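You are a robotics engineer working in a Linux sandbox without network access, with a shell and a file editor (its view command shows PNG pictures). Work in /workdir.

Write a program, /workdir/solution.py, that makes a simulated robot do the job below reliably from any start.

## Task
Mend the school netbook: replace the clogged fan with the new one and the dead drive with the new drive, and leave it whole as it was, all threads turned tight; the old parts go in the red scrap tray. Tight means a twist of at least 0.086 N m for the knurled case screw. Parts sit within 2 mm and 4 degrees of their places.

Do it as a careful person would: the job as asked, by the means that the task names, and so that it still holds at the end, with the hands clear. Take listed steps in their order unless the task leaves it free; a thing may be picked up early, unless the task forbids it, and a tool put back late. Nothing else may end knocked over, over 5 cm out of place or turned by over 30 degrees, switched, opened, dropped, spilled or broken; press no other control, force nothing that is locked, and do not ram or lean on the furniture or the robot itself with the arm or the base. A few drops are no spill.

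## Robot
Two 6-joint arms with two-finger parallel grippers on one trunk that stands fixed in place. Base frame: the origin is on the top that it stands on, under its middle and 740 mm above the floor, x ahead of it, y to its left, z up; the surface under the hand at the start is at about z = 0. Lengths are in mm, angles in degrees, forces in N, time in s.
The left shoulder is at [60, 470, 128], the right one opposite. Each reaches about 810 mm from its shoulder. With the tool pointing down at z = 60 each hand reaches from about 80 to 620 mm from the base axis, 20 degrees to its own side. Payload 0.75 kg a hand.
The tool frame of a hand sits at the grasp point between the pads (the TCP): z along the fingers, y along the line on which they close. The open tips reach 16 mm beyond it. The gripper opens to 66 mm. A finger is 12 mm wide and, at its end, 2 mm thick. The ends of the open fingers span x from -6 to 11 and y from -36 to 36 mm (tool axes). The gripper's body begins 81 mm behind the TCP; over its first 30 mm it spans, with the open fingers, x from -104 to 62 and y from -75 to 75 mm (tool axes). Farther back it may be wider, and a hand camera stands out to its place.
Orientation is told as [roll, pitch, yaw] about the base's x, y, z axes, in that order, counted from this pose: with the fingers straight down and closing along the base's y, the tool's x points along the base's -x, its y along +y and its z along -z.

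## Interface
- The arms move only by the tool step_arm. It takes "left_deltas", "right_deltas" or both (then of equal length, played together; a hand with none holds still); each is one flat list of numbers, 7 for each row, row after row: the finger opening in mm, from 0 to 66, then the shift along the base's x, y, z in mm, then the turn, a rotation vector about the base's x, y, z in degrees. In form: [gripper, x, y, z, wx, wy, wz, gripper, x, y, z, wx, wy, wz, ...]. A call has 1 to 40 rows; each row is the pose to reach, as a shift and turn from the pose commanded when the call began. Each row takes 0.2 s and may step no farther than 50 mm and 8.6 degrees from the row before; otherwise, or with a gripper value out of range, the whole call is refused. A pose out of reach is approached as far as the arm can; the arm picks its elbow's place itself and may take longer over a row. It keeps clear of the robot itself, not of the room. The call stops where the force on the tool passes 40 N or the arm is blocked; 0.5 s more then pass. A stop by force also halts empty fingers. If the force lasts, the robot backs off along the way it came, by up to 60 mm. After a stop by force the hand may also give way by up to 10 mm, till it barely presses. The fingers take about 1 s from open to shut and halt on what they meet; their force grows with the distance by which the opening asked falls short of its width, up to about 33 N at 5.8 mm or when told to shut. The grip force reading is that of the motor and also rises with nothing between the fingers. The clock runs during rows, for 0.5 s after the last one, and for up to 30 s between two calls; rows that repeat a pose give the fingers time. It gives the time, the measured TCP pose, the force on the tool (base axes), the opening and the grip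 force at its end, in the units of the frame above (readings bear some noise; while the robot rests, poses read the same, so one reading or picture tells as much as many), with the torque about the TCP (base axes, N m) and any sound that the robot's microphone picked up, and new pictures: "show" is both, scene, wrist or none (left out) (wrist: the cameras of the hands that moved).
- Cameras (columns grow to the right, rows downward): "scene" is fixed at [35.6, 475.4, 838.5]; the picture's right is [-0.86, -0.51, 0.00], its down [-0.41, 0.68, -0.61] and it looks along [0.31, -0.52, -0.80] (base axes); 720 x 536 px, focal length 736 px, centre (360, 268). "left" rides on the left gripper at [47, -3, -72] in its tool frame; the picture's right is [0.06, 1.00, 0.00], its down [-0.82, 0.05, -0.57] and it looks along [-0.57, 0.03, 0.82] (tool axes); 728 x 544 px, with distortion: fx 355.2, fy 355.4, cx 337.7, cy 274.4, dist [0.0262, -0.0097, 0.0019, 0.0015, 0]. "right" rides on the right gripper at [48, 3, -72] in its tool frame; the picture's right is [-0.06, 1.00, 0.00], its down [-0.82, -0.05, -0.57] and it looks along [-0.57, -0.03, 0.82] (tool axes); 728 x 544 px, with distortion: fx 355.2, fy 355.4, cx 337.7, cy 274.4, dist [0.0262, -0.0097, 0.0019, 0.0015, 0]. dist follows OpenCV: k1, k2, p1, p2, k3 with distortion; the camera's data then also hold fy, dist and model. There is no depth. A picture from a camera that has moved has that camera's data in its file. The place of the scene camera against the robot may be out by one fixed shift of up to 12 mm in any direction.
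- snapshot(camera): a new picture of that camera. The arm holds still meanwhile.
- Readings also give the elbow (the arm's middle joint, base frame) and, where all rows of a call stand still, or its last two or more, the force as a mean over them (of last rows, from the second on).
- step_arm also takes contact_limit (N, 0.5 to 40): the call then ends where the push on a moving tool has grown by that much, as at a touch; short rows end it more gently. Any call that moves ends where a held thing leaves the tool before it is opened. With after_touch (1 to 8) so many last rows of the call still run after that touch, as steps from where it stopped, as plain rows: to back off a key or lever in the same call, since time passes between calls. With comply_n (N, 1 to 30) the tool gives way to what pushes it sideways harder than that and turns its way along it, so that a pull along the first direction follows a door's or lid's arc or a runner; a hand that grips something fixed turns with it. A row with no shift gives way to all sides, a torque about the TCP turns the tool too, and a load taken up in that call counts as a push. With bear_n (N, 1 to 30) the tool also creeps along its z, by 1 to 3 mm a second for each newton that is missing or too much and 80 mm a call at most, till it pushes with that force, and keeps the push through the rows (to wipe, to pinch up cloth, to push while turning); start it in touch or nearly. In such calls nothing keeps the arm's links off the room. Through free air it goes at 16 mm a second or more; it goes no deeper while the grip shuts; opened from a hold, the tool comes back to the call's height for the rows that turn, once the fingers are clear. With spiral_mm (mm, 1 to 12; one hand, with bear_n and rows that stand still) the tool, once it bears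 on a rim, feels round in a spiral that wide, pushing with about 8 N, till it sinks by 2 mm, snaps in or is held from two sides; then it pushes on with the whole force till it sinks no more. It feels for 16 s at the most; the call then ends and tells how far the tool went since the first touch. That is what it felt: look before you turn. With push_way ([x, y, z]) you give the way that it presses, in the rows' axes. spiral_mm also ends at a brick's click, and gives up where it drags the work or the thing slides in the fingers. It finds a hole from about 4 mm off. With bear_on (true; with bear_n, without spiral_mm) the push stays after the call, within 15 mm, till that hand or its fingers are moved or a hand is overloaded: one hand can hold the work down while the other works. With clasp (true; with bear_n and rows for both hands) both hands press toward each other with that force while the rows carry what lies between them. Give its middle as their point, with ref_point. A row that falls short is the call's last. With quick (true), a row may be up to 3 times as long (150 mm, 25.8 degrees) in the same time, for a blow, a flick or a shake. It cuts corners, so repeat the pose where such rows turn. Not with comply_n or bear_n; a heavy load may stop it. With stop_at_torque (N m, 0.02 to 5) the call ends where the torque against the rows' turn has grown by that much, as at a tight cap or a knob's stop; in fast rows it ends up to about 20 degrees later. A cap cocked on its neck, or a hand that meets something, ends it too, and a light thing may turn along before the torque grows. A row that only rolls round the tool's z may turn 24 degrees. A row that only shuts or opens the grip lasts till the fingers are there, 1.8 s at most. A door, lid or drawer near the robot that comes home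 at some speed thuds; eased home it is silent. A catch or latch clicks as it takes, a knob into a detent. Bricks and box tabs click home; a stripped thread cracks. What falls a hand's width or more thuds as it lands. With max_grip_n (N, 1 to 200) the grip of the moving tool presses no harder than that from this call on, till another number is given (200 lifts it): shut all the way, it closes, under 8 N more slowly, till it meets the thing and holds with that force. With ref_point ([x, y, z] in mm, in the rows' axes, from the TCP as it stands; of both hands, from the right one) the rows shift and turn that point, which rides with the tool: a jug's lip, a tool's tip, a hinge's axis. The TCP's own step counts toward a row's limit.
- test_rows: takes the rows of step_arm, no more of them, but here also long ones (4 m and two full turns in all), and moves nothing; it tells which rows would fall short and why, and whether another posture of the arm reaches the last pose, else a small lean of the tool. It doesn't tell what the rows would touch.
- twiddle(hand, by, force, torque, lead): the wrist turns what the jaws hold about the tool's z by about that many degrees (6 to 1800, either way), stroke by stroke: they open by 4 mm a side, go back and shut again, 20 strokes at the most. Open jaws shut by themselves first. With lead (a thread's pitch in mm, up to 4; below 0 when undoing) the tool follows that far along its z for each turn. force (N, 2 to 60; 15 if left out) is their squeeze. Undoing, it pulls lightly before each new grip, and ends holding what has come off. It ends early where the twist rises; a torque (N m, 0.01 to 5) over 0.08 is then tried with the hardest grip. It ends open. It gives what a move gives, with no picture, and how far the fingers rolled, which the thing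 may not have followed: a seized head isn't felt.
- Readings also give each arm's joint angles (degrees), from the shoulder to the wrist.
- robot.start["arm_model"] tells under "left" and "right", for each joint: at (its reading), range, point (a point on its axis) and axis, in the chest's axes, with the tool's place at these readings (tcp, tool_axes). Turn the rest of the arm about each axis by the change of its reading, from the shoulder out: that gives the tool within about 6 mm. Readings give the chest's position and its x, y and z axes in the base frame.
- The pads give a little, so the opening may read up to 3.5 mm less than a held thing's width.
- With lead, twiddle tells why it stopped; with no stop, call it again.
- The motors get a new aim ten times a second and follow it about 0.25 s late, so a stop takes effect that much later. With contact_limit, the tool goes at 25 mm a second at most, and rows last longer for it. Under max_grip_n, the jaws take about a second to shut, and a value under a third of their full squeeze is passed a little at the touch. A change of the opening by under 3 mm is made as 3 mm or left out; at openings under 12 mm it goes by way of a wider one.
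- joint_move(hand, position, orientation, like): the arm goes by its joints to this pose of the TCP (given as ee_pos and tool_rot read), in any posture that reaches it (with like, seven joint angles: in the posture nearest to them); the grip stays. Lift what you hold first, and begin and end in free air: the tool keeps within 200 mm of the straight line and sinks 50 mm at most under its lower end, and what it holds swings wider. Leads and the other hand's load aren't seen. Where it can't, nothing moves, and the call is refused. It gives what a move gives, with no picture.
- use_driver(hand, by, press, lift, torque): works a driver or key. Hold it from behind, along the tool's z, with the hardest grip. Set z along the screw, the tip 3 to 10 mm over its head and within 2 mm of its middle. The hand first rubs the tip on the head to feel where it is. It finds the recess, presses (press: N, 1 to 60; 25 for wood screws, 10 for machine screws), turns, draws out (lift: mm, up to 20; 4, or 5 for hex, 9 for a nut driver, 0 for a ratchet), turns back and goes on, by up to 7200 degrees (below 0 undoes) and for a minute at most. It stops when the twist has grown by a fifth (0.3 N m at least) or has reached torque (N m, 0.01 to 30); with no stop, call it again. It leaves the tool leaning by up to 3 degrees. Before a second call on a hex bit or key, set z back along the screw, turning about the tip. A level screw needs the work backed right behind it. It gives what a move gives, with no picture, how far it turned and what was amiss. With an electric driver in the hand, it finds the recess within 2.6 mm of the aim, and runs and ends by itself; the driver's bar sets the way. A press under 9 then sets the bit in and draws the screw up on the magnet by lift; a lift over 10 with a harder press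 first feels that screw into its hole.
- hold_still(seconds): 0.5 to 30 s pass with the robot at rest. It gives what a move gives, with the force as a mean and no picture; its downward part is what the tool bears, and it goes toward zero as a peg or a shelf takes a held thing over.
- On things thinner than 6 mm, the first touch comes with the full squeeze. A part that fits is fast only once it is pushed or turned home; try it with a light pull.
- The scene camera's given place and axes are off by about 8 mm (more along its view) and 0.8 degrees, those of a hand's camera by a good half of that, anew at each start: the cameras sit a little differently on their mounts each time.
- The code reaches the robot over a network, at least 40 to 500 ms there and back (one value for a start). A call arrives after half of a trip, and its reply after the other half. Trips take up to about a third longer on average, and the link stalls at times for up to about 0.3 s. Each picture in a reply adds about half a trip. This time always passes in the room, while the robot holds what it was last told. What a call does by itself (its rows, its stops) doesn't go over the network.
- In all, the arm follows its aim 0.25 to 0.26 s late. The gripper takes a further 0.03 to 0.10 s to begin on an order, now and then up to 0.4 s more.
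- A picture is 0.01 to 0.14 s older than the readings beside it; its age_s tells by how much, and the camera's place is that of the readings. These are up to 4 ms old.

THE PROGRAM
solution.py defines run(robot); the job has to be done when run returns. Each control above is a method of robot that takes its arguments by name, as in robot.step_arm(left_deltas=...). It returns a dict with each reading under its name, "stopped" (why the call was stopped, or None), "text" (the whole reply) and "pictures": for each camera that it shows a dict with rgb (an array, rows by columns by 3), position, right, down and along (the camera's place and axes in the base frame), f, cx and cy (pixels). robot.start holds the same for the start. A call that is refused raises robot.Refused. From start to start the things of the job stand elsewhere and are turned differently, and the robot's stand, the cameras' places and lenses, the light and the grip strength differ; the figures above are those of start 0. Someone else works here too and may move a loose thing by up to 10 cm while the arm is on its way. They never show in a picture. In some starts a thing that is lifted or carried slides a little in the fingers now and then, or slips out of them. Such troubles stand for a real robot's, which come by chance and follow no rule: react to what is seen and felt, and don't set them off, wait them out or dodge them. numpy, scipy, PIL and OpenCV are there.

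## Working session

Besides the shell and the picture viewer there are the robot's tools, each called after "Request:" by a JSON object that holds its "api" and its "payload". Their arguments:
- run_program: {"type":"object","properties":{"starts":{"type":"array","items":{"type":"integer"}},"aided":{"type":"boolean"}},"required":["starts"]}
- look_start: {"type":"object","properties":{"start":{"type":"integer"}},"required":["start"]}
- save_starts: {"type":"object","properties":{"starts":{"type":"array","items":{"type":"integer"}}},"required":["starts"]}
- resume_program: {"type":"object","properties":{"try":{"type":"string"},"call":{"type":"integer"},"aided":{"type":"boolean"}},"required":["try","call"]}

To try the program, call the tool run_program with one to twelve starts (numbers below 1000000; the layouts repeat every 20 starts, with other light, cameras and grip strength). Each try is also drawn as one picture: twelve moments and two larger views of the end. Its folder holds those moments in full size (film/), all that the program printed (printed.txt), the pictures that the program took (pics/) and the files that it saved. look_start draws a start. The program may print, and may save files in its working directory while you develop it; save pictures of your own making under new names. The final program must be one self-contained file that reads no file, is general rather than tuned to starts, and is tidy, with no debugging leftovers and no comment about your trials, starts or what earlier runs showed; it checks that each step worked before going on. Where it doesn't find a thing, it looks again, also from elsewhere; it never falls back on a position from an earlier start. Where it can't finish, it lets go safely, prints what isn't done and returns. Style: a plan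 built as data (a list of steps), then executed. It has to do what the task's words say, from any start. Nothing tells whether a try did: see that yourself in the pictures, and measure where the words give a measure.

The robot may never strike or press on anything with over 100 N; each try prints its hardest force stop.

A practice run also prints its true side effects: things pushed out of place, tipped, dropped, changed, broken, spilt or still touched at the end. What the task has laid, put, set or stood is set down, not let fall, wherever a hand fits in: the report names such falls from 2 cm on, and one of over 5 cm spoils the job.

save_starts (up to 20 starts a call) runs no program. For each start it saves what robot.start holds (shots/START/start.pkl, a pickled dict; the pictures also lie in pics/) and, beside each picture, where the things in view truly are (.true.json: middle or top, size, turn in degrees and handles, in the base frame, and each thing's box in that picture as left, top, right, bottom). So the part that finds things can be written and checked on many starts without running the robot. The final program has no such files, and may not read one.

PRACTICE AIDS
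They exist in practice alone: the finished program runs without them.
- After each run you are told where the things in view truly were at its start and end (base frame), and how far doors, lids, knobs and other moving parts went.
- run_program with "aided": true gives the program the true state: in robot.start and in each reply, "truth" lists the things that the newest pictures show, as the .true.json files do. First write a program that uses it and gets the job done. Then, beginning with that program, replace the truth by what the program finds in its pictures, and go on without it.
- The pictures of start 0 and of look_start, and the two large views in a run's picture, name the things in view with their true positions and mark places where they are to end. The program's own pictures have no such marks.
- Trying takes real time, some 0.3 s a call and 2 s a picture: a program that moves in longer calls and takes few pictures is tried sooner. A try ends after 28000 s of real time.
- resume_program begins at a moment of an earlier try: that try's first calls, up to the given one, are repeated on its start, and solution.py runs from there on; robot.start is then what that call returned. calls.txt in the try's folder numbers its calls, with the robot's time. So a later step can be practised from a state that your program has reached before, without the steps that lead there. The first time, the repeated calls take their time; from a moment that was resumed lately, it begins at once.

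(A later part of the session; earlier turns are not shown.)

```bash
cd /workdir && cat mk.sh && cat dev/h.py && wc -l src/*.py
```

```text
#!/bin/bash
cd /workdir; cat src/*.py dev/h.py $1 > solution.py; python3 -c "import ast;ast.parse(open('solution.py').read())"


import pickle, time, os, copy, sys
np.set_printoptions(precision=1,suppress=True,linewidth=190,floatmode='fixed')
OUT=open('notes.txt','w',buffering=1)
def say(*w): print(*w,file=OUT)
class Rec:
    def __init__(s,r): s.r=r; s.start=r.start; s.Refused=r.Refused; s.log=[('start',{},r.start)]; s.n0=0; s.last=r.start; s.truth={}; s.grab(r.start)
    def grab(s,rep):
        if 't' in rep and 'left_ee_pos' in rep: s.last=rep
        s.screws=[t for t in rep.get('truth',[]) if 'screw' in t['name']]
        for t in rep.get('truth',[]):
            if 'centre' in t:
                old=s.truth.get(t['name'])
                if old and t['name'] in('new fan','new drive','red scrap tray') and np.linalg.norm(np.subtract(old['centre'],t['centre']))>6 and BENCH and all(h.load is None or h.load.name!=t['name'] for h in BENCH.hands.values()): say(f'   MOVED [{s.n}]',t['name'],old['centre'],old['yaw'],'->',t['centre'],t['yaw'],t['tilt'])
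                s.truth[t['name']]=t
    def __getattr__(s,n):
        def f(**kw):
            rep=getattr(s.r,n)(**kw); s.log.append((n,kw,{a:b for a,b in rep.items() if a!='pictures'})); s.grab(rep); s.pic=rep.get('pictures')
            if rep.get('heard') or rep.get('stopped'): say(f'   !! [{s.n}]',rep.get('heard'),(rep.get('stopped') or '')[:90])
            return rep
        return f
    @property
    def n(s): return s.n0+len(s.log)-1
REC=None; SHOTS=[]; BENCH=None
TN={'cover':'service cover','battery':'long-life battery','netbook':'school netbook','tray':'red scrap tray'}
def truth(p):
    t=REC.truth.get(TN.get(p.name,p.name)); b=REC.truth.get('blue work board')
    if not b: return ''
    o=np.array([b['centre'][0]+5,b['centre'][1],0])
    if 'screw' in p.name: t=min(REC.screws,key=lambda t:np.linalg.norm(t['centre']-o-p.at[:3,3]),default=None)
    return '' if not t else f"T{(t['centre']-o).astype(int).tolist()}y{t['yaw']+90:.0f}t{t['tilt']}".replace(', ',',')
def note(tag,hand=None,part=None,*rest):
    w=[f'[{REC.n}]',tag]
    if hand: w+=[hand.name[0].upper()+str(hand.width)]
    if part: w+=[part.name,to_twist(part.at),truth(part)]
    say(*w,*rest)
_view=Bench.view
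def view(s,hand):
    before=hand.at
    v=_view(s,hand); picture=REC.pic[hand.name]; d=np.linalg.norm(hand.at[:3,3]-before[:3,3])
    if not v.fixed: say(f'   no fix #{len(SHOTS)}')
    elif d>1.5 and len(SHOTS)>5: say(f'   jump #{len(SHOTS)} {d:.1f}')
    p=dict(picture); p['rgb']=cv2.imencode('.jpg',np.asarray(p['rgb']),[1,95])[1]
    SHOTS.append(dict(pic=p,cam=v.camera,h=hand.name,tag=str(REC.n),tool=hand.at,mount=hand.mount,width=hand.width,things={k:t.at for k,t in s.things.items()},holders={k:t.holder and t.holder.name for k,t in s.things.items()},doubt=hand.arm.doubt(hand.angles),hands={k:h.at for k,h in s.hands.items()}))
    return v
Bench.view=view
_drag=Hand.drag; _play=Hand.play
def drag(s,goal,way,most,*a,**k):
    tr=[]
    def play(c,**o):
        r=_play(s,c,**o); m=s.miss(goal); tr.append(f'{m[2]:.1f}/{s.push(shifted(goal,z=100*way)):.0f}' +(f'({m[0]:.1f},{m[1]:.1f})' if VERB else '')); return r
    s.play=play
    try: return _drag(s,goal,way,most,*a,**k)
    finally: del s.play; say('     drag',*tr)
Hand.drag=drag; VERB=False
def checkpoint(b,name):
    r=b.robot; b.robot=None
    for h in b.hands.values(): h.robot=None; h.reply={k:v for k,v in h.reply.items() if k!='pictures'}
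    def plain(o):
        if isinstance(o,(Thing,Hand)): return ('ref',o.name)
        if isinstance(o,Site): return ('site',tuple(o))
        return o
    d=dict(n=REC.n,truth=REC.truth,hands={k:{a:(v.__dict__ if a=='arm' else plain(v)) for a,v in h.__dict__.items()} for k,h in b.hands.items()},
      things={k:{a:plain(v) for a,v in t.__dict__.items() if a not in('looks','bodies','width','grip_height','opening','height')} for k,t in b.things.items()},extra={k:plain(v) for k,v in b.__dict__.items() if k not in('robot','hands','things','netbook')})
    os.makedirs('cp',exist_ok=True); pickle.dump(d,open(f'cp/{name}.pkl','wb')); b.robot=r
    for h in b.hands.values(): h.robot=r
def restore(path):
    d=pickle.load(open(path,'rb')); b=Bench.__new__(Bench); b.robot=REC; REC.n0=d['n']; REC.truth={**d['truth'],**REC.truth}
    b.hands={k:Hand.__new__(Hand) for k in d['hands']}; b.things=things(); b.netbook=b.things['netbook']; known={**b.things,**b.hands}; b.working=None
    def full(v):
        if isinstance(v,tuple) and len(v)==2 and isinstance(v[0],str): return known[v[1]] if v[0]=='ref' else Site(*v[1])
        return v
    b.__dict__.update({a:full(x) for a,x in d['extra'].items()})
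    for k,v in d['hands'].items():
        h=b.hands[k]; h.__dict__.update({a:full(x) for a,x in v.items()}); h.arm=Arm.__new__(Arm); h.arm.__dict__.update(v['arm']); h.robot=REC; h.reply=REC.start; h.__dict__.setdefault('snapped',False)
    for k,v in d['things'].items(): b.things[k].__dict__.update({a:full(x) for a,x in v.items()})
    return b
def begin(robot,path=None):
    global REC,BENCH
    REC=Rec(robot); BENCH=restore('/workdir/runs/'+path) if path else Bench(REC); return BENCH
def end():
    pickle.dump(SHOTS,open('shots.pkl','wb')); pickle.dump([(n,k,{a:b for a,b in r.items() if a!='pictures'}) for n,k,r in REC.log],open('log.pkl','wb'))
_perform=perform; _print=print
def print(*w,**k):
    _print(*w,**k)
    if 'file' not in k:
        _print('>>',*w,file=OUT); e=sys.exc_info()[1]
        if e is not None and not isinstance(e,Trouble):
            import traceback; traceback.print_exc(file=OUT); traceback.print_exc(file=sys.stdout)
STEP=[0]
def perform(b,*step):
    checkpoint(b,STEP[0]); say(f'== {STEP[0]} {step[0]} call {REC.n} t={REC.last["t"]}'); STEP[0]+=1
    return _perform(b,*step)
_run=run; _Bench=Bench; RESUME=None
def run(robot):
    global Bench,PLAN
    b=begin(robot,RESUME and f'{RESUME[0]}/cp/{RESUME[1]}.pkl')
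    if RESUME: STEP[0]=RESUME[1]; PLAN=PLAN[RESUME[1]:RESUME[2] if len(RESUME)>2 else None]
    class Bench(_Bench):
        def __new__(c,r): return b
    try: _run(REC)
    finally: end()
   99 src/10_geom.py
  239 src/20_vision.py
   50 src/30_model.py
  340 src/40_arm.py
  235 src/50_things.py
  181 src/60_bench.py
  626 src/70_handling.py
   90 src/80_plan.py
 1860 total
```

```bash
cd /workdir && cat src/10_geom.py src/20_vision.py
```

```text
import itertools
from collections import namedtuple
from operator import itemgetter

import cv2
import numpy as np
from scipy.ndimage import gaussian_filter1d, maximum_filter1d
from scipy.spatial.transform import Rotation

# ---------------------------------------------------------------- geometry
# Poses are 4x4 matrices in mm. A twist is [shift in mm, rotation vector in degrees].

DOWN = np.diag([-1.0, 1.0, -1.0])


def turn(vector):
    return Rotation.from_rotvec(np.radians(np.asarray(vector, float))).as_matrix()


def turn_vector(matrix):
    return np.degrees(Rotation.from_matrix(matrix).as_rotvec())


def pose(position=(0, 0, 0), matrix=None):
    result = np.eye(4)
    result[:3, 3] = position
    if matrix is not None:
        result[:3, :3] = matrix
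    return result


def flat(x, y, z=0.0, yaw=0.0):
    return pose((x, y, z), turn((0, 0, yaw)))


def inv(a):
    return pose(-a[:3, :3].T @ a[:3, 3], a[:3, :3].T)


def moved(a, points):
    return np.asarray(points, float) @ a[:3, :3].T + a[:3, 3]


def from_twist(twist):
    return pose(twist[:3], turn(twist[3:]))


def to_twist(a):
    return np.r_[a[:3, 3], turn_vector(a[:3, :3])]


def difference(a, b):
    """Shift and turn that take pose b to pose a."""
    return np.r_[a[:3, 3] - b[:3, 3], turn_vector(a[:3, :3] @ b[:3, :3].T)]


def shifted(a, x=0.0, y=0.0, z=0.0):
    return pose((x, y, z)) @ a


def heading(a):
    return np.degrees(np.arctan2(a[1, 0], a[0, 0]))


def tilt(a):
    return np.degrees(np.arccos(np.clip(a[2, 2], -1, 1)))


def wrap(angle, period=360.0):
    return (angle + period / 2) % period - period / 2


def skew(v):
    return np.array([[0, -v[2], v[1]], [v[2], 0, -v[0]], [-v[1], v[0], 0.0]])


def adjoint(a):
    """Carries a twist from the frame a into the frame in which a is given."""
    result = np.zeros((6, 6))
    result[:3, :3] = result[3:, 3:] = a[:3, :3]
    result[:3, 3:] = skew(a[:3, 3]) @ a[:3, :3] * np.pi / 180
    return result


def cloud(bodies, spacing):
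    """Points all through some boxes, each given by its bounds."""
    grids = [np.meshgrid(*[np.linspace(a, b, 2 + int((b - a) / spacing)) for a, b in np.reshape(body, (3, 2))])
             for body in bodies]
    return np.vstack([np.reshape(grid, (3, -1)).T for grid in grids])


def spread(shift, angle, frame=None):
    """Covariance of a twist with these standard deviations in the given frame."""
    cov = np.diag(np.r_[np.broadcast_to(shift, 3), np.broadcast_to(angle, 3)].astype(float) ** 2)
    return cov if frame is None else carried(cov, frame)


def carried(cov, frame):
    return adjoint(frame) @ cov @ adjoint(frame).T


# ---------------------------------------------------------------- fitting outlines to pictures
# An outline is an array with a row for each sample: point, tangent, kind, slack in mm.
# Seen from above, what the kind names lies on the left of the tangent.

LIGHT, DARK, KNURL, BLUE, RED, GROOVE, STRIPE, ANY = range(8)


def line(a, b, kind, slack=0.1, step=3.0):
    a, b = np.array(a, float), np.array(b, float)
    length = np.linalg.norm(b - a)
    count = max(1, int(length / step))
    rows = np.empty((count, 8))
    rows[:, :3] = a + np.outer((np.arange(count) + 0.5) / count, b - a)
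    rows[:, 3:] = [*(b - a) / length, kind, slack]
    return rows


def box(x0, x1, y0, y1, z, kind, slack=0.1, step=3.0, corner=1.0, sides="nrfl"):
    """A level rectangle with the kind inside; its sides are near, right, far and left."""
    ends = {"n": ((x0, y1 - corner), (x0, y0 + corner)), "r": ((x0 + corner, y0), (x1 - corner, y0)),
            "f": ((x1, y0 + corner), (x1, y1 - corner)), "l": ((x1 - corner, y1), (x0 + corner, y1))}
    return np.vstack([line((*ends[s][0], z), (*ends[s][1], z), kind, slack, step) for s in sides])


def ring(x, y, z, radius, kind, slack=0.1, count=20):
    angle = np.arange(count) * 2 * np.pi / count
    c, s, one = np.cos(angle), np.sin(angle), np.ones(count)
    return np.c_[x + radius * c, y + radius * s, z * one, -s, c, 0 * one, kind * one, slack * one]


def placed(a, outline):
    return np.c_[moved(a, outline[:, :3]), outline[:, 3:6] @ a[:3, :3].T, outline[:, 6:]]


class View:
    """One picture, with its lens and a mask of what hides the work."""

    def __init__(self, picture):
        self.rgb = np.asarray(picture["rgb"])[..., :3]
        self.focal = np.array([picture["f"], picture.get("fy", picture["f"])], float)
        self.centre = np.array([picture["cx"], picture["cy"]], float) - 0.5
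        self.dist = np.array(picture.get("dist", np.zeros(5)), float)
        self.told = pose(picture["position"], Rotation.from_matrix(
            np.c_[picture["right"], picture["down"], picture["along"]]).as_matrix())
        self.smooth = cv2.GaussianBlur(self.rgb.astype(np.float32), (0, 0), 0.6)
        self.hidden = np.zeros(self.rgb.shape[:2], np.uint8)

    def project(self, points):
        xy = points[..., :2] / np.maximum(points[..., 2:], 1.0)
        xy = np.clip(xy, -1.8, 1.8)
        x, y = xy[..., 0], xy[..., 1]
        k1, k2, p1, p2, k3 = self.dist
        r2 = x * x + y * y
        radial = 1 + r2 * (k1 + r2 * (k2 + r2 * k3))
        bent = np.stack([x * radial + 2 * p1 * x * y + p2 * (r2 + 2 * x * x),
                         y * radial + p1 * (r2 + 2 * y * y) + 2 * p2 * x * y], -1)
        return bent * self.focal + self.centre

    def rays(self, pixels):
        matrix = np.array([[self.focal[0], 0, self.centre[0]], [0, self.focal[1], self.centre[1]], [0, 0, 1]])
        xy = cv2.undistortPoints(np.asarray(pixels, float).reshape(-1, 1, 2), matrix, self.dist)[:, 0]
        return np.c_[xy, np.ones(len(xy))]

    def sample(self, pixels, image=None):
        pixels = pixels.astype(np.float32)
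        return cv2.remap(self.smooth if image is None else image, pixels[..., 0], pixels[..., 1],
                         cv2.INTER_LINEAR, borderMode=cv2.BORDER_REPLICATE)

    def clear(self, pixels):
        rows, cols = self.hidden.shape
        u, v = np.rint(pixels[..., 0]).astype(int), np.rint(pixels[..., 1]).astype(int)
        inside = (u > 1) & (u < cols - 2) & (v > 1) & (v < rows - 2)
        return inside & (self.hidden[np.clip(v, 0, rows - 1), np.clip(u, 0, cols - 1)] == 0)

    def plan(self, camera, xs, ys, z):
        """The level plane at height z, resampled on a grid; and where it is seen."""
        grid = np.stack(np.meshgrid(xs, ys, [z], indexing="ij"), -1)[:, :, 0]
        local = moved(inv(camera), grid)
        pixels = self.project(local)
        return self.sample(pixels), self.clear(pixels) & (local[..., 2] > 10)


def across(view, outline, at):
    """Where the samples show, their left-hand normals, and how these pixels move with a twist."""
    points = outline[:, :3]
    local = moved(at, points)
    pixels = view.project(local)
    slope = np.stack([(view.project(local + 0.05 * axis) - pixels) / 0.05 for axis in at[:3, :3].T], -1)
    tangent = np.einsum("nij,nj->ni", slope, outline[:, 3:6])
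    tangent /= np.linalg.norm(tangent, axis=1, keepdims=True) + 1e-9
    normal = np.c_[tangent[:, 1], -tangent[:, 0]]
    shift = np.einsum("ni,nij->nj", normal, slope)
    usable = (local[:, 2] > 15) & (np.abs(local[:, :2]).max(1) < 1.3 * local[:, 2]) & view.clear(pixels)
    return pixels, normal, np.c_[shift, np.cross(points, shift) * np.pi / 180], usable


def paled(rgb):
    """Brightness in which the blue board counts as a light ground."""
    return rgb.mean(-1) + 1.2 * np.maximum(rgb[..., 2] - rgb[..., 0], 0)


def responses(view, kinds, pixels, normal, reach):
    """How much each spot along each normal looks like the sample's kind of edge, and its weight in linear light."""
    pad = 5
    offsets = np.arange(-reach - pad, reach + pad + 1)
    spots = pixels[:, None] + offsets[None, :, None] * normal[:, None]
    along = np.c_[normal[:, 1], -normal[:, 0]][:, None]
    rgb = sum(view.sample(spots + k * along) for k in (-2, -1, 0, 1, 2)) / 5
    grey = rgb.mean(-1)
    level = gaussian_filter1d(grey, 2.5, axis=1) + 25
    red, green, blue = rgb.transpose(2, 0, 1)
    channel = np.select([kinds[:, None] == k for k in (DARK, KNURL, BLUE, RED)],
                        [-grey, -paled(rgb), blue - red, 0.7 * (red - green)], grey)
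    result = gaussian_filter1d(channel, 0.8, axis=1, order=1) / level
    bend = gaussian_filter1d(grey, 1.1, axis=1, order=2) / level
    slope = gaussian_filter1d(grey, 1.1, axis=1, order=1) / level
    result[kinds == GROOVE] = (2 * bend - 0.7 * np.abs(slope))[kinds == GROOVE]
    result[kinds == STRIPE] = (-4 * bend - 1.4 * np.abs(slope))[kinds == STRIPE]
    result[kinds == ANY] = np.abs(result[kinds == ANY])
    clear = maximum_filter1d((~view.clear(spots)).astype(np.uint8), 5, axis=1) == 0
    level *= (gaussian_filter1d(grey, 0.8, axis=1) / 100 + 0.1) ** np.where(kinds <= DARK, 0.55, 0)[:, None]
    return np.where(clear, result, 0)[:, pad:-pad], clear[:, pad:-pad], level[:, pad:-pad]


def search(view, outline, at, cov, rng):
    """The twist, within the given spread, that lays the outline on the most edges."""
    pixels, normal, jacobian, usable = across(view, outline, at)
    usable = np.flatnonzero(usable)
    if len(usable) < 6:
        return np.zeros(6)
    usable = usable[np.linspace(0, len(usable) - 1, min(len(usable), 260)).astype(int)]
    root = np.linalg.cholesky(cov + 1e-9 * np.eye(6))
    moves = jacobian[usable] @ root
    width = np.median(np.linalg.norm(moves, axis=1))
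    reach = int(np.clip(3.5 * width + 4, 6, 110))
    strength, clear, _ = responses(view, outline[usable, 6], pixels[usable], normal[usable], reach)
    peaks = np.where(strength >= maximum_filter1d(strength, 3, axis=1), np.clip(strength / 0.06, 0, 1), 0)
    offsets = np.arange(-reach, reach + 1)
    distance2 = (offsets[:, None] - offsets[None]) ** 2.0
    index = np.arange(len(usable))
    guesses, blur = rng.standard_normal((2500, 6)) * 1.1, max(width / 3, 1.2)
    guesses[0] = 0
    scale = np.linalg.inv(np.eye(6) + moves.T @ moves / len(usable) / blur ** 2)
    while True:
        field = (peaks[:, None, :] * np.exp(-distance2 / (2 * blur ** 2)).astype(np.float32)).max(-1)
        field = np.where(clear, field, 0.3)
        landed = np.clip(np.rint(guesses @ moves.T).astype(int) + reach, 0, 2 * reach)
        score = field[index, landed].mean(1) - 0.004 * (guesses ** 2).sum(1)
        best = guesses[np.argsort(-score)[:40]]
        if blur <= 1.2:
            return root @ best[0]
        blur = max(blur * 0.7, 1.19)
        scale = np.linalg.inv(4 * np.eye(6) + 6 * moves.T @ moves / len(usable) / blur ** 2)
        guesses = np.vstack([best, np.repeat(best, 40, 0)
                             + rng.standard_normal((1600, 6)) @ np.linalg.cholesky(scale).T])


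def matches(view, outline, at, reach):
    """Offsets of the nearest fitting edges, their Jacobians and deviations; and how many could show."""
    pixels, normal, jacobian, usable = across(view, outline, at)
    index = np.flatnonzero(usable)
    if not len(index):
        return index, np.zeros(0), np.zeros((0, 6)), np.zeros(0), 0
    strength, clear, level = responses(view, outline[index, 6], pixels[index], normal[index], reach + 1)
    before, here, after = strength[:, :-2], strength[:, 1:-1], strength[:, 2:]
    offsets = np.arange(-reach, reach + 1)
    peak = (here >= before) & (here > after) & (here > 0.018) & clear[:, :-2] & clear[:, 2:]
    best = np.argmax(peak * np.sqrt(np.abs(here)) * np.exp(-0.5 * (offsets / (0.6 * reach)) ** 2), axis=1)
    rows = np.arange(len(index))
    a, b, c = (np.log(np.maximum(strength * level, 0.05))[rows, best + k] for k in range(3))
    found = peak[rows, best]
    offset = offsets[best] + np.clip(0.5 * (a - c) / np.minimum(a - 2 * b + c, -1e-9), -1.2, 1.2)
    per_mm = np.linalg.norm(jacobian[index, :3], axis=1)
    deviation = np.sqrt(0.25 ** 2 + (0.012 / np.maximum(here[rows, best], 0.01)) ** 2 + (outline[index, 7] * per_mm) ** 2)
    return index[found], offset[found], jacobian[index[found]], deviation[found], int(clear[:, reach + 1].sum())


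class Fit:
    """An outline laid on a picture: its pose in the camera's frame, and how well it is known."""

    def __init__(self, view, outline, guess, cov):
        rng = np.random.default_rng(0)
        self.at, self.samples = guess, len(outline)
        for share in (1.0, 0.09):
            self.at = self.at @ from_twist(search(view, outline, self.at, cov * share, rng))
        prior = np.linalg.inv(cov + 1e-9 * np.eye(6))
        for reach in (6, 4, 3, 3):
            index, offset, jacobian, deviation, self.shown = matches(view, outline, self.at, reach)
            step, away = np.zeros(6), to_twist(inv(guess) @ self.at)
            for soften in (reach / 2, reach / 3, 1, 1):
                misfit = (offset - jacobian @ step) / deviation
                weight = 1 / (1 + (misfit / (1.5 * soften)) ** 2) ** 2 / deviation ** 2 / 5
                self.information = jacobian.T @ (weight[:, None] * jacobian)
                step = np.linalg.solve(self.information + prior, jacobian.T @ (weight * offset) - prior @ away)
            self.at = self.at @ from_twist(step)
        self.agreeing = index[np.abs(offset - jacobian @ step) < 2.5 * deviation]
        self.share = len(self.agreeing) / max(self.shown, 1)

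    def merit(self):
        return len(self.agreeing) * self.share


def candidates(view, camera, outline, centre, radius, lies, count=5, cell=2.0):
    """The poses around a centre, each turned as one of the lies, at which the outline meets the most edges."""
    outline = outline[~np.isin(outline[:, 6], (GROOVE, STRIPE))]
    outline = outline[np.linspace(0, len(outline) - 1, min(len(outline), 110)).astype(int)]
    top = np.array([0, 0, np.median(outline[:, 2])])
    sight = centre + top - camera[:3, 3]
    flatten = np.array([[1, 0, -sight[0] / sight[2]], [0, 1, -sight[1] / sight[2]]])
    shapes = [((outline[:, :3] - top) @ (flatten @ lie).T / cell, outline[:, 3:6] @ (flatten @ lie).T) for lie in lies]
    border, half = int(np.abs([points for points, _ in shapes]).max()) + 2, int(radius / cell)
    steps = np.arange(-half - border, half + border + 1) * cell
    rgb, seen = view.plan(camera, centre[0] + steps, centre[1] + steps, centre[2] + top[2])
    seen = cv2.erode(seen.astype(np.uint8), np.ones((5, 5), np.uint8))
    red, green, blue = cv2.GaussianBlur(rgb, (0, 0), 1.0).transpose(2, 0, 1)
    grey = (red + green + blue) / 3
    slopes = {}
    for kind, channel in ((LIGHT, grey), (DARK, -grey), (ANY, grey), (BLUE, blue - red), (RED, red - green)):
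        slope = np.array(np.gradient(channel)) / (grey + 25)
        slopes[kind] = slope * seen / (np.hypot(*slope) + 0.04)
    size, found = 2 * half + 1, []
    for lie, (points, tangents) in zip(lies, shapes):
        score = np.zeros((size, size), np.float32)
        tangents = tangents / (np.linalg.norm(tangents, axis=1, keepdims=True) + 1e-9)
        for (i, j), (tx, ty), kind in zip(border + np.rint(points).astype(int), tangents.tolist(), outline[:, 6]):
            along_x, along_y = slopes[int(kind)][:, i:i + size, j:j + size]
            response = tx * along_y - ty * along_x
            score += np.abs(response) - 0.2 if kind == ANY else response
        for _ in range(2):
            i, j = np.unravel_index(np.argmax(score), score.shape)
            found.append((-score[i, j], pose(centre + top + ((i - half) * cell, (j - half) * cell, 0), lie) @ pose(-top)))
            score[max(i - 6, 0):i + 7, max(j - 6, 0):j + 7] = -np.inf
    best = []
    for _, at in sorted(found, key=itemgetter(0)):
        if len(best) < count and all(np.abs(difference(at, other)).max() > 12 for other in best):
            best.append(at)
    return best
```

```bash
cd /workdir && cat src/30_model.py src/40_arm.py
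```

```text
# ---------------------------------------------------------------- the gripper as its camera sees it

TIP = 15.2


def finger_edges(width, side):
    """Near edge, tip and far edge of one finger's silhouette, as functions of the tool's z."""
    def near(z):
        return np.array([9.26 + 0.208 * (11 - z), side * (width / 2 + 3.79 + 0.43 * (11 - z)), z])

    def far(z):
        return np.array([-2.8 - 0.362 * (11 - z), side * (width / 2 + 0.31 + 0.1 * (11 - z)), z])

    def tip(x):
        return np.array([x, side * (width / 2 - 0.07), TIP])
    return near, tip, far


def finger_outline(width):
    rows = []
    for side in (-1, 1):
        near, tip, far = finger_edges(width, side)
        for a, b, step in ((near(-17), near(10), 1.5), (tip(7), tip(0), 0.5), (far(10), far(-40), 2.0)):
            rows.append(line(a, b, DARK, 0.02, step) if side > 0 else line(b, a, DARK, 0.02, step))
    return np.vstack(rows)


def finger_mask(view, tool, width):
    mask = np.zeros_like(view.hidden)
    for side in (-1, 1):
        near, tip, far = finger_edges(width, side)
        out = np.array([0, side * 90.0, 0])
        corners = np.array([near(-31) + out, near(-31), near(TIP), tip(8.4), tip(-1.3), far(-75), far(-75) + out])
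        rim = np.vstack([np.linspace(a, b, 12) for a, b in zip(corners, np.roll(corners, -1, 0))])
        polygon = np.rint(view.project(moved(tool, rim))).astype(np.int32)
        cv2.fillPoly(mask, [polygon], 1)
        cv2.polylines(mask, [polygon], True, 1, 5)
    return mask


def behind(eye, points, frame, bounds):
    """Which points a box, given by its bounds in a frame, hides from the eye."""
    eye, points = moved(inv(frame), eye), moved(inv(frame), points)
    way = points - eye
    way = np.where(np.abs(way) < 1e-6, 1e-6, way)
    hits = (np.reshape(bounds, (3, 2)).T[:, None] - eye) / way
    enter, leave = hits.min(0).max(1), hits.max(0).min(1)
    return (enter < leave) & (leave > 0) & (enter < 1 - 0.3 / np.linalg.norm(way, axis=1))


# ---------------------------------------------------------------- the arms

JOINTS = [0, 1, 3, 4, 5, 6]
STIFFNESS = np.array([0.75, 4.6, 3.96, 0.18, 0.65, 0.18])
SCATTER = np.array([0.07, 0.08, 0.08, 0.08, 0.08, 0.15])
FINGERTIPS = (3.5, 0.0, TIP)
OPEN = 66.0


class Trouble(Exception):
    """A step did not work out."""


class Arm:
    """The joint chain as it is told, and its true form as the hand's pictures reveal it.

    The true form has a small twist at the base and at each link, and one more at the tool that
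    holds only near the last picture. A Kalman filter keeps these twists.
    """

    def __init__(self, model, chest):
        frames = [chest @ pose(model["point"][0])]
        for j in JOINTS:
            z = np.array(model["axis"][j]) / np.linalg.norm(model["axis"][j])
            x = np.cross(z, np.eye(3)[np.argmin(np.abs(z))])
            x /= np.linalg.norm(x)
            frames.append(chest @ pose(model["point"][j], np.c_[x, np.cross(z, x), z]))
        tool = chest @ pose(model["tcp"], Rotation.from_matrix(np.array(model["tool_axes"]).T).as_matrix())
        self.links = [frames[0]] + [inv(a) @ b for a, b in zip(frames, frames[1:] + [tool])]
        self.zero = np.array(model["at"])[JOINTS]
        self.limits = np.array(model["range"])[JOINTS]
        self.base = np.eye(4)
        self.twists = np.zeros((8, 6))
        sigma = np.tile([0.35, 0.35, 0.35, 0.07, 0.07, 0.07], (8, 1))
        sigma[0] = [16, 16, 3, 0.5, 0.5, 1.5]
        sigma[1:7, 5] = [0.4, 0.4, 0.4, 3, 3, 3]
        self.local = sigma[7] ** 2
        self.cov = np.diag(sigma.ravel() ** 2)
        self.bends = [np.eye(4)] * 8
        self.spin = np.sign(frames[-1][:3, 2] @ tool[:3, 2])

    @property
    def shoulder(self):
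        return self.chain(self.zero, True)[0][:3, 3]

    def chain(self, angles, true):
        """The frames of the base, the six joints and the tool."""
        frames, at = [], self.base if true else np.eye(4)
        for k, link in enumerate(self.links):
            at = at @ link
            if 1 <= k <= 6:
                angle = np.radians(angles[k - 1] - self.zero[k - 1])
                c, s = np.cos(angle), np.sin(angle)
                at = at @ np.array([[c, -s, 0, 0], [s, c, 0, 0], [0, 0, 1, 0], [0, 0, 0, 1]])
            if true:
                at = at @ self.bends[k]
            frames.append(at)
        return frames

    def tool(self, angles, true=True):
        return self.chain(angles, true)[-1]

    def solve(self, goal, angles, true=True):
        """Joint angles near the given ones for this pose, or None."""
        angles = np.array(angles, float)
        for _ in range(40):
            frames = np.array(self.chain(angles, true))
            error = difference(goal, frames[-1])
            if np.abs(error).max() < 0.005:
                return angles
            axes, levers = frames[1:7, :3, 2], frames[-1, :3, 3] - frames[1:7, :3, 3]
            jacobian = np.vstack([np.cross(axes, levers).T * np.pi / 180, axes.T])
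            step = np.linalg.lstsq(jacobian, error, rcond=1e-4)[0]
            angles += step * min(1, 20 / np.abs(step).max())
        return None

    def posture(self, goal):
        """The joint angles with the elbow up and the wrist unflipped that give this pose, or None."""
        way = [p[:2, 3] - (self.base @ self.links[0])[:2, 3] for p in (self.tool(self.zero), goal)]
        swing = wrap(np.degrees(np.arctan2(way[1][1], way[1][0]) - np.arctan2(way[0][1], way[0][0])))
        guess = np.array([self.zero[0] + swing * self.spin, 15, 90, 0, 75, 0])
        relative = self.tool(guess)[:3, :3].T @ goal[:3, :3]
        guess[5] = self.spin * np.degrees(np.arctan2(relative[1, 0] - relative[0, 1], relative[0, 0] + relative[1, 1]))
        angles = self.solve(goal, guess)
        if angles is not None:
            angles[5] = wrap(angles[5])
        return angles

    def effect(self, angles, point):
        """Shift of a point of the tool, and turn of the tool, for a degree of each joint."""
        frames = np.array(self.chain(angles, True))
        axes, levers = frames[1:7, :3, 2], moved(frames[-1], point) - frames[1:7, :3, 3]
        return np.vstack([np.cross(axes, levers).T * np.pi / 180, axes.T])

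    def reach(self, angles):
        return np.linalg.norm(self.tool(angles, False)[:2, 3] - self.links[0][:2, 3])

    def stiction(self, angles):
        """How far each command has to lead its joint before the joint follows."""
        return np.array([0.28, 0.0016 * max(self.reach(angles), 300), 0.48, 0.12, 0.1, 0.35])

    def order(self, angles):
        """The pose to ask for so that the arm, sagging under its own weight, aims at these angles."""
        return self.tool(angles - np.array([0, 0.0022 * self.reach(angles), 0.55, 0, 0, 0]), False)

    def sensitivity(self, angles):
        frames = self.chain(angles, True)
        return np.hstack([adjoint(inv(frames[-1]) @ frame) for frame in frames])

    def doubt(self, angles):
        """Covariance of the tool's pose, in the tool's frame."""
        jacobian = self.sensitivity(angles)
        return jacobian @ self.cov @ jacobian.T

    def learn(self, angles, seen, information):
        """Takes in a sighting of the tool's pose, whose information matrix is in the tool's frame."""
        before = self.twists.ravel().copy()
        for _ in range(3):
            jacobian = self.sensitivity(angles)
            miss = to_twist(inv(self.tool(angles)) @ seen) + jacobian @ (self.twists.ravel() - before)
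            gain = self.cov @ jacobian.T @ np.linalg.solve(
                np.eye(6) + information @ jacobian @ self.cov @ jacobian.T, information)
            self.twists = (before + gain @ miss).reshape(8, 6)
            self.bends = [from_twist(twist) for twist in self.twists]
        self.cov = self.cov - gain @ jacobian @ self.cov
        self.cov = (self.cov + self.cov.T) / 2

    def fade(self, keep):
        self.twists[7] *= keep
        self.bends[7] = from_twist(self.twists[7])
        self.cov[42:] *= keep
        self.cov[:, 42:] *= keep
        self.cov[42:, 42:] += np.diag(self.local) * (1 - keep ** 2)


class Hand:
    """Moves one hand through true poses in the bench frame, making up for the joints' stiction.

    The lead is how far each joint's command lies ahead of the joint.
    """

    def __init__(self, robot, name):
        self.robot, self.name = robot, name
        self.side = 1 if name == "left" else -1
        start = robot.start
        self.arm = Arm(start["arm_model"][name], pose(start["chest position"], np.array(start["chest axes"]).T))
        self.angles = self.arm.zero
        self.lead = np.zeros(6)
        self.grip = OPEN
        self.load = None
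        self.snapped = False
        self.read(start)
        view = View(start["pictures"][name])
        self.mount = inv(self.arm.tool(self.angles, False)) @ view.told
        fingers = Fit(view, finger_outline(self.width), inv(self.mount), spread(4, 0.5, self.mount))
        if fingers.share > 0.5:
            self.mount = inv(fingers.at)

    @property
    def at(self):
        return self.arm.tool(self.angles)

    @property
    def wrist(self):
        """How far the last joint has rolled the tool, clockwise."""
        return self.angles[5] * self.arm.spin

    def read(self, reply):
        name = self.name
        self.reply = reply
        told = pose(reply[name + "_ee_pos"],
                    Rotation.from_euler("xyz", reply[name + "_tool_rot"], degrees=True).as_matrix() @ DOWN)
        coarse = np.array(reply[name + "_joint angles"])[JOINTS]
        fine = self.arm.solve(told, coarse, False)
        angles = coarse if fine is None else fine
        self.arm.fade(0.9 * np.exp(-np.abs(angles - self.angles).max() / 10))
        self.angles = angles
        self.width = reply[name + "_width"]

    def step(self, rows, **options):
        """One call of the robot. Tells why it was stopped, if it was."""
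        try:
            self.read(self.robot.step_arm(**{self.name + "_deltas": np.ravel(rows).round(4).tolist()}, **options))
        except self.robot.Refused as refusal:
            raise Trouble(f"a move of the {self.name} hand was refused: {refusal}") from refusal
        stopped = self.reply["stopped"]
        self.snapped |= "snap" in (self.reply.get("heard") or "")
        if stopped:
            self.lead = np.zeros(6)
        if self.load and (self.width < self.load.width - 5 or "left the tool" in (stopped or "")):
            part, self.load = self.load, None
            part.put(part.at, None)
            part.astray = True
            raise Trouble(f"the {part.name} slipped out of the {self.name} hand")
        return stopped

    def play(self, commands, loaded=False, **options):
        """One call through these commanded joint angles."""
        origin = self.arm.order(self.angles + self.lead)
        stopped = self.step([[self.grip, *difference(self.arm.order(command), origin)] for command in commands], **options)
        if not stopped:
            self.lead = commands[-1] - self.angles
        if not loaded:
            self.lead = self.free_lead()
        return stopped

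    def free_lead(self):
        stiction = self.arm.stiction(self.angles)
        return np.clip(self.lead, -stiction, stiction)

    def easing(self, command):
        """Commands in short steps from the present one to this one, which is then held."""
        begin = self.angles + self.lead
        way = difference(self.arm.tool(command, False), self.arm.tool(begin, False))
        count = int(max(np.linalg.norm(way[:3]) / 12, np.linalg.norm(way[3:]) / 4)) + 1
        return [begin + (command - begin) * min(k / count, 1) for k in range(1, count + 2)]

    def path(self, at, angles, goal, pace):
        """Poses on the straight line to the goal, rolling the way that the wrist has room for."""
        relative = at[:3, :3].T @ goal[:3, :3]
        roll = np.degrees(np.arctan2(relative[1, 0] - relative[0, 1], relative[0, 0] + relative[1, 1]))
        end = self.arm.posture(goal)
        if end is not None:
            roll += 360 * np.round((end[5] - angles[5]) * self.arm.spin / 360 - roll / 360)
        lean = turn_vector(relative @ turn((0, 0, -roll)))
        shift = goal[:3, 3] - at[:3, 3]
        count = int(np.ceil(max(np.linalg.norm(shift) / pace, np.hypot(np.linalg.norm(lean), roll) / 6.5) - 0.01))
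        return [pose(at[:3, 3] + share * shift, at[:3, :3] @ turn(share * lean) @ turn((0, 0, share * roll)))
                for share in np.linspace(0, 1, max(count, 1) + 1)[1:]]

    def move(self, *goals, pace=30.0, rest=1, **options):
        """Straight lines through these poses; pace is in mm a row."""
        commands, at, angles, lead = [], self.at, self.angles, self.free_lead()
        for goal in goals:
            for at in self.path(at, angles, goal, pace):
                station = self.arm.solve(at, angles)
                if station is None:
                    raise Trouble(f"the {self.name} hand can't reach {goal[:3, 3].round()}")
                step = station - angles
                lead = lead + (np.sign(step) * self.arm.stiction(station) - lead) * np.clip(np.abs(step) / 0.1, 0, 1) ** 2
                angles = station
                commands.append(station + lead)
        if np.abs(self.lead - self.free_lead()).max() > 0.3:
            commands[:1] = self.easing(commands[0])[:-1]
        commands += commands[-1:] * rest
        while len(commands) > 40:
            if self.play(commands[:24], loaded=True):
                return self.reply["stopped"]
            commands = commands[24:]
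        return self.play(commands, **options)

    def fingers(self, opening):
        self.grip = float(opening)
        self.step([[self.grip, 0, 0, 0, 0, 0, 0]] * 2)

    def relax(self):
        """Takes the leads back, so that the hand neither presses nor creeps."""
        self.play(self.easing(self.angles))

    def miss(self, goal, point=FINGERTIPS):
        """The shift of a point of the tool, and the turn, that would take the tool to the goal."""
        at = self.at
        return np.r_[moved(goal, point) - moved(at, point), difference(goal, at)[3:]]

    def nudge(self, goal, point, tolerance):
        """One small step, made with those joints that bring the most gain for their scatter."""
        effect = self.arm.effect(self.angles, point) / tolerance[:, None]
        wanted = self.miss(goal, point) / tolerance
        lead, stiction = self.free_lead(), self.arm.stiction(self.angles)
        choices = []
        for used in itertools.product((0, 1), repeat=6):
            step = np.linalg.lstsq(effect * used, wanted, rcond=1e-6)[0] * used
            scatter = (SCATTER ** 2 + (0.1 * (np.sign(step) * stiction - lead)) ** 2) * used
            choices.append((((effect @ step - wanted) ** 2).sum() + 0.7 * (effect ** 2 @ scatter).sum(), step))
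        step = min(choices[1:], key=lambda choice: choice[0])[1]
        return self.play(self.easing(self.angles + step + np.where(step != 0, np.sign(step) * stiction, 0.7 * lead)))

    def settle(self, goal, point=FINGERTIPS, aside=0.7, height=1.2, lean=1.0, twist=0.8, tries=14):
        """Corrects until a point of the tool is where it would be at the goal."""
        tolerance = np.array([aside, aside, height, lean, lean, twist])
        for count in range(tries + 1):
            miss = self.miss(goal, point) / tolerance
            worst = max(np.hypot(*miss[:2]), abs(miss[2]), np.hypot(*miss[3:5]), abs(miss[5]))
            if worst < 1 + 0.1 * max(0, count - tries / 2):
                return True
            far = np.abs(self.miss(goal, point)[:3]).max() > 6
            if count == tries or (self.move(goal, pace=10) if far else self.nudge(goal, point, tolerance)):
                return False

    def exert(self, force):
        """Pushes with this force on what the fingertips touch; it stays so until the hand is moved."""
        lead = self.arm.effect(self.angles, FINGERTIPS)[:3].T @ force * 0.18 / np.pi / STIFFNESS
        lead += self.arm.stiction(self.angles) * np.clip(lead / 0.1, -1, 1)
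        return self.play(self.easing(self.angles + lead), loaded=True)

    def push(self, goal):
        """The force that the leads give on the straight way to the goal, beyond what the joints' friction takes."""
        way = self.miss(goal)[:3]
        step = np.linalg.solve(self.arm.effect(self.angles, FINGERTIPS), np.r_[way / np.linalg.norm(way), 0, 0, 0])
        return STIFFNESS * (self.lead - np.sign(step) * self.arm.stiction(self.angles)) @ np.radians(step) * 1000

    def drag(self, goal, way, most, step=3.0, point=FINGERTIPS, steer=True):
        """Works up (way 1) or down (-1) to a goal, asking a little more each time, until it stalls against the most.

        Without steer it doesn't press sideways when it stalls.
        """
        beyond, before, snapped = shifted(goal, z=100 * way), None, self.snapped
        for _ in range(60):
            miss = self.miss(goal, point)
            left = way * miss[2]
            if left < 0.5 or self.snapped != snapped:
                return True
            stalled = before is not None and before - left < 1
            if stalled and self.push(beyond) > most:
                break
            miss = (miss - np.clip(miss, -0.25, 0.25)) * (steer or not stalled)
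            miss[2] = way * min(left, step)
            effect = self.arm.effect(self.angles, point)
            lead = self.lead
            if before is None:
                lead = np.clip(np.linalg.solve(effect, [0, 0, way, 0, 0, 0]) / 0.02, -1, 1) * self.arm.stiction(self.angles)
            before = left
            if self.play(self.easing(self.angles + np.linalg.solve(effect, miss) + lead), loaded=True):
                break
        return False

    def roll(self, by, advance=0.0, pace=22.0, regrip=None, **options):
        """Turns the tool clockwise about its own z while it advances along it; pace is in degrees a row.

        With regrip, the fingers are shut for the turn, then open that wide and turn back.
        """
        count = int(abs(by) / pace) + 1
        shares = np.arange(count + 1) / count
        axis = self.arm.order(self.angles + self.lead)[:3, 2]
        rows = [[0 if regrip else self.grip, *axis * advance * share, *axis * by * share] for share in [*shares, 1]]
        if regrip:
            rows += [[regrip, *axis * advance, *axis * by * share] for share in [*shares[::-1], 0]]
        return self.step(rows, **options)
```

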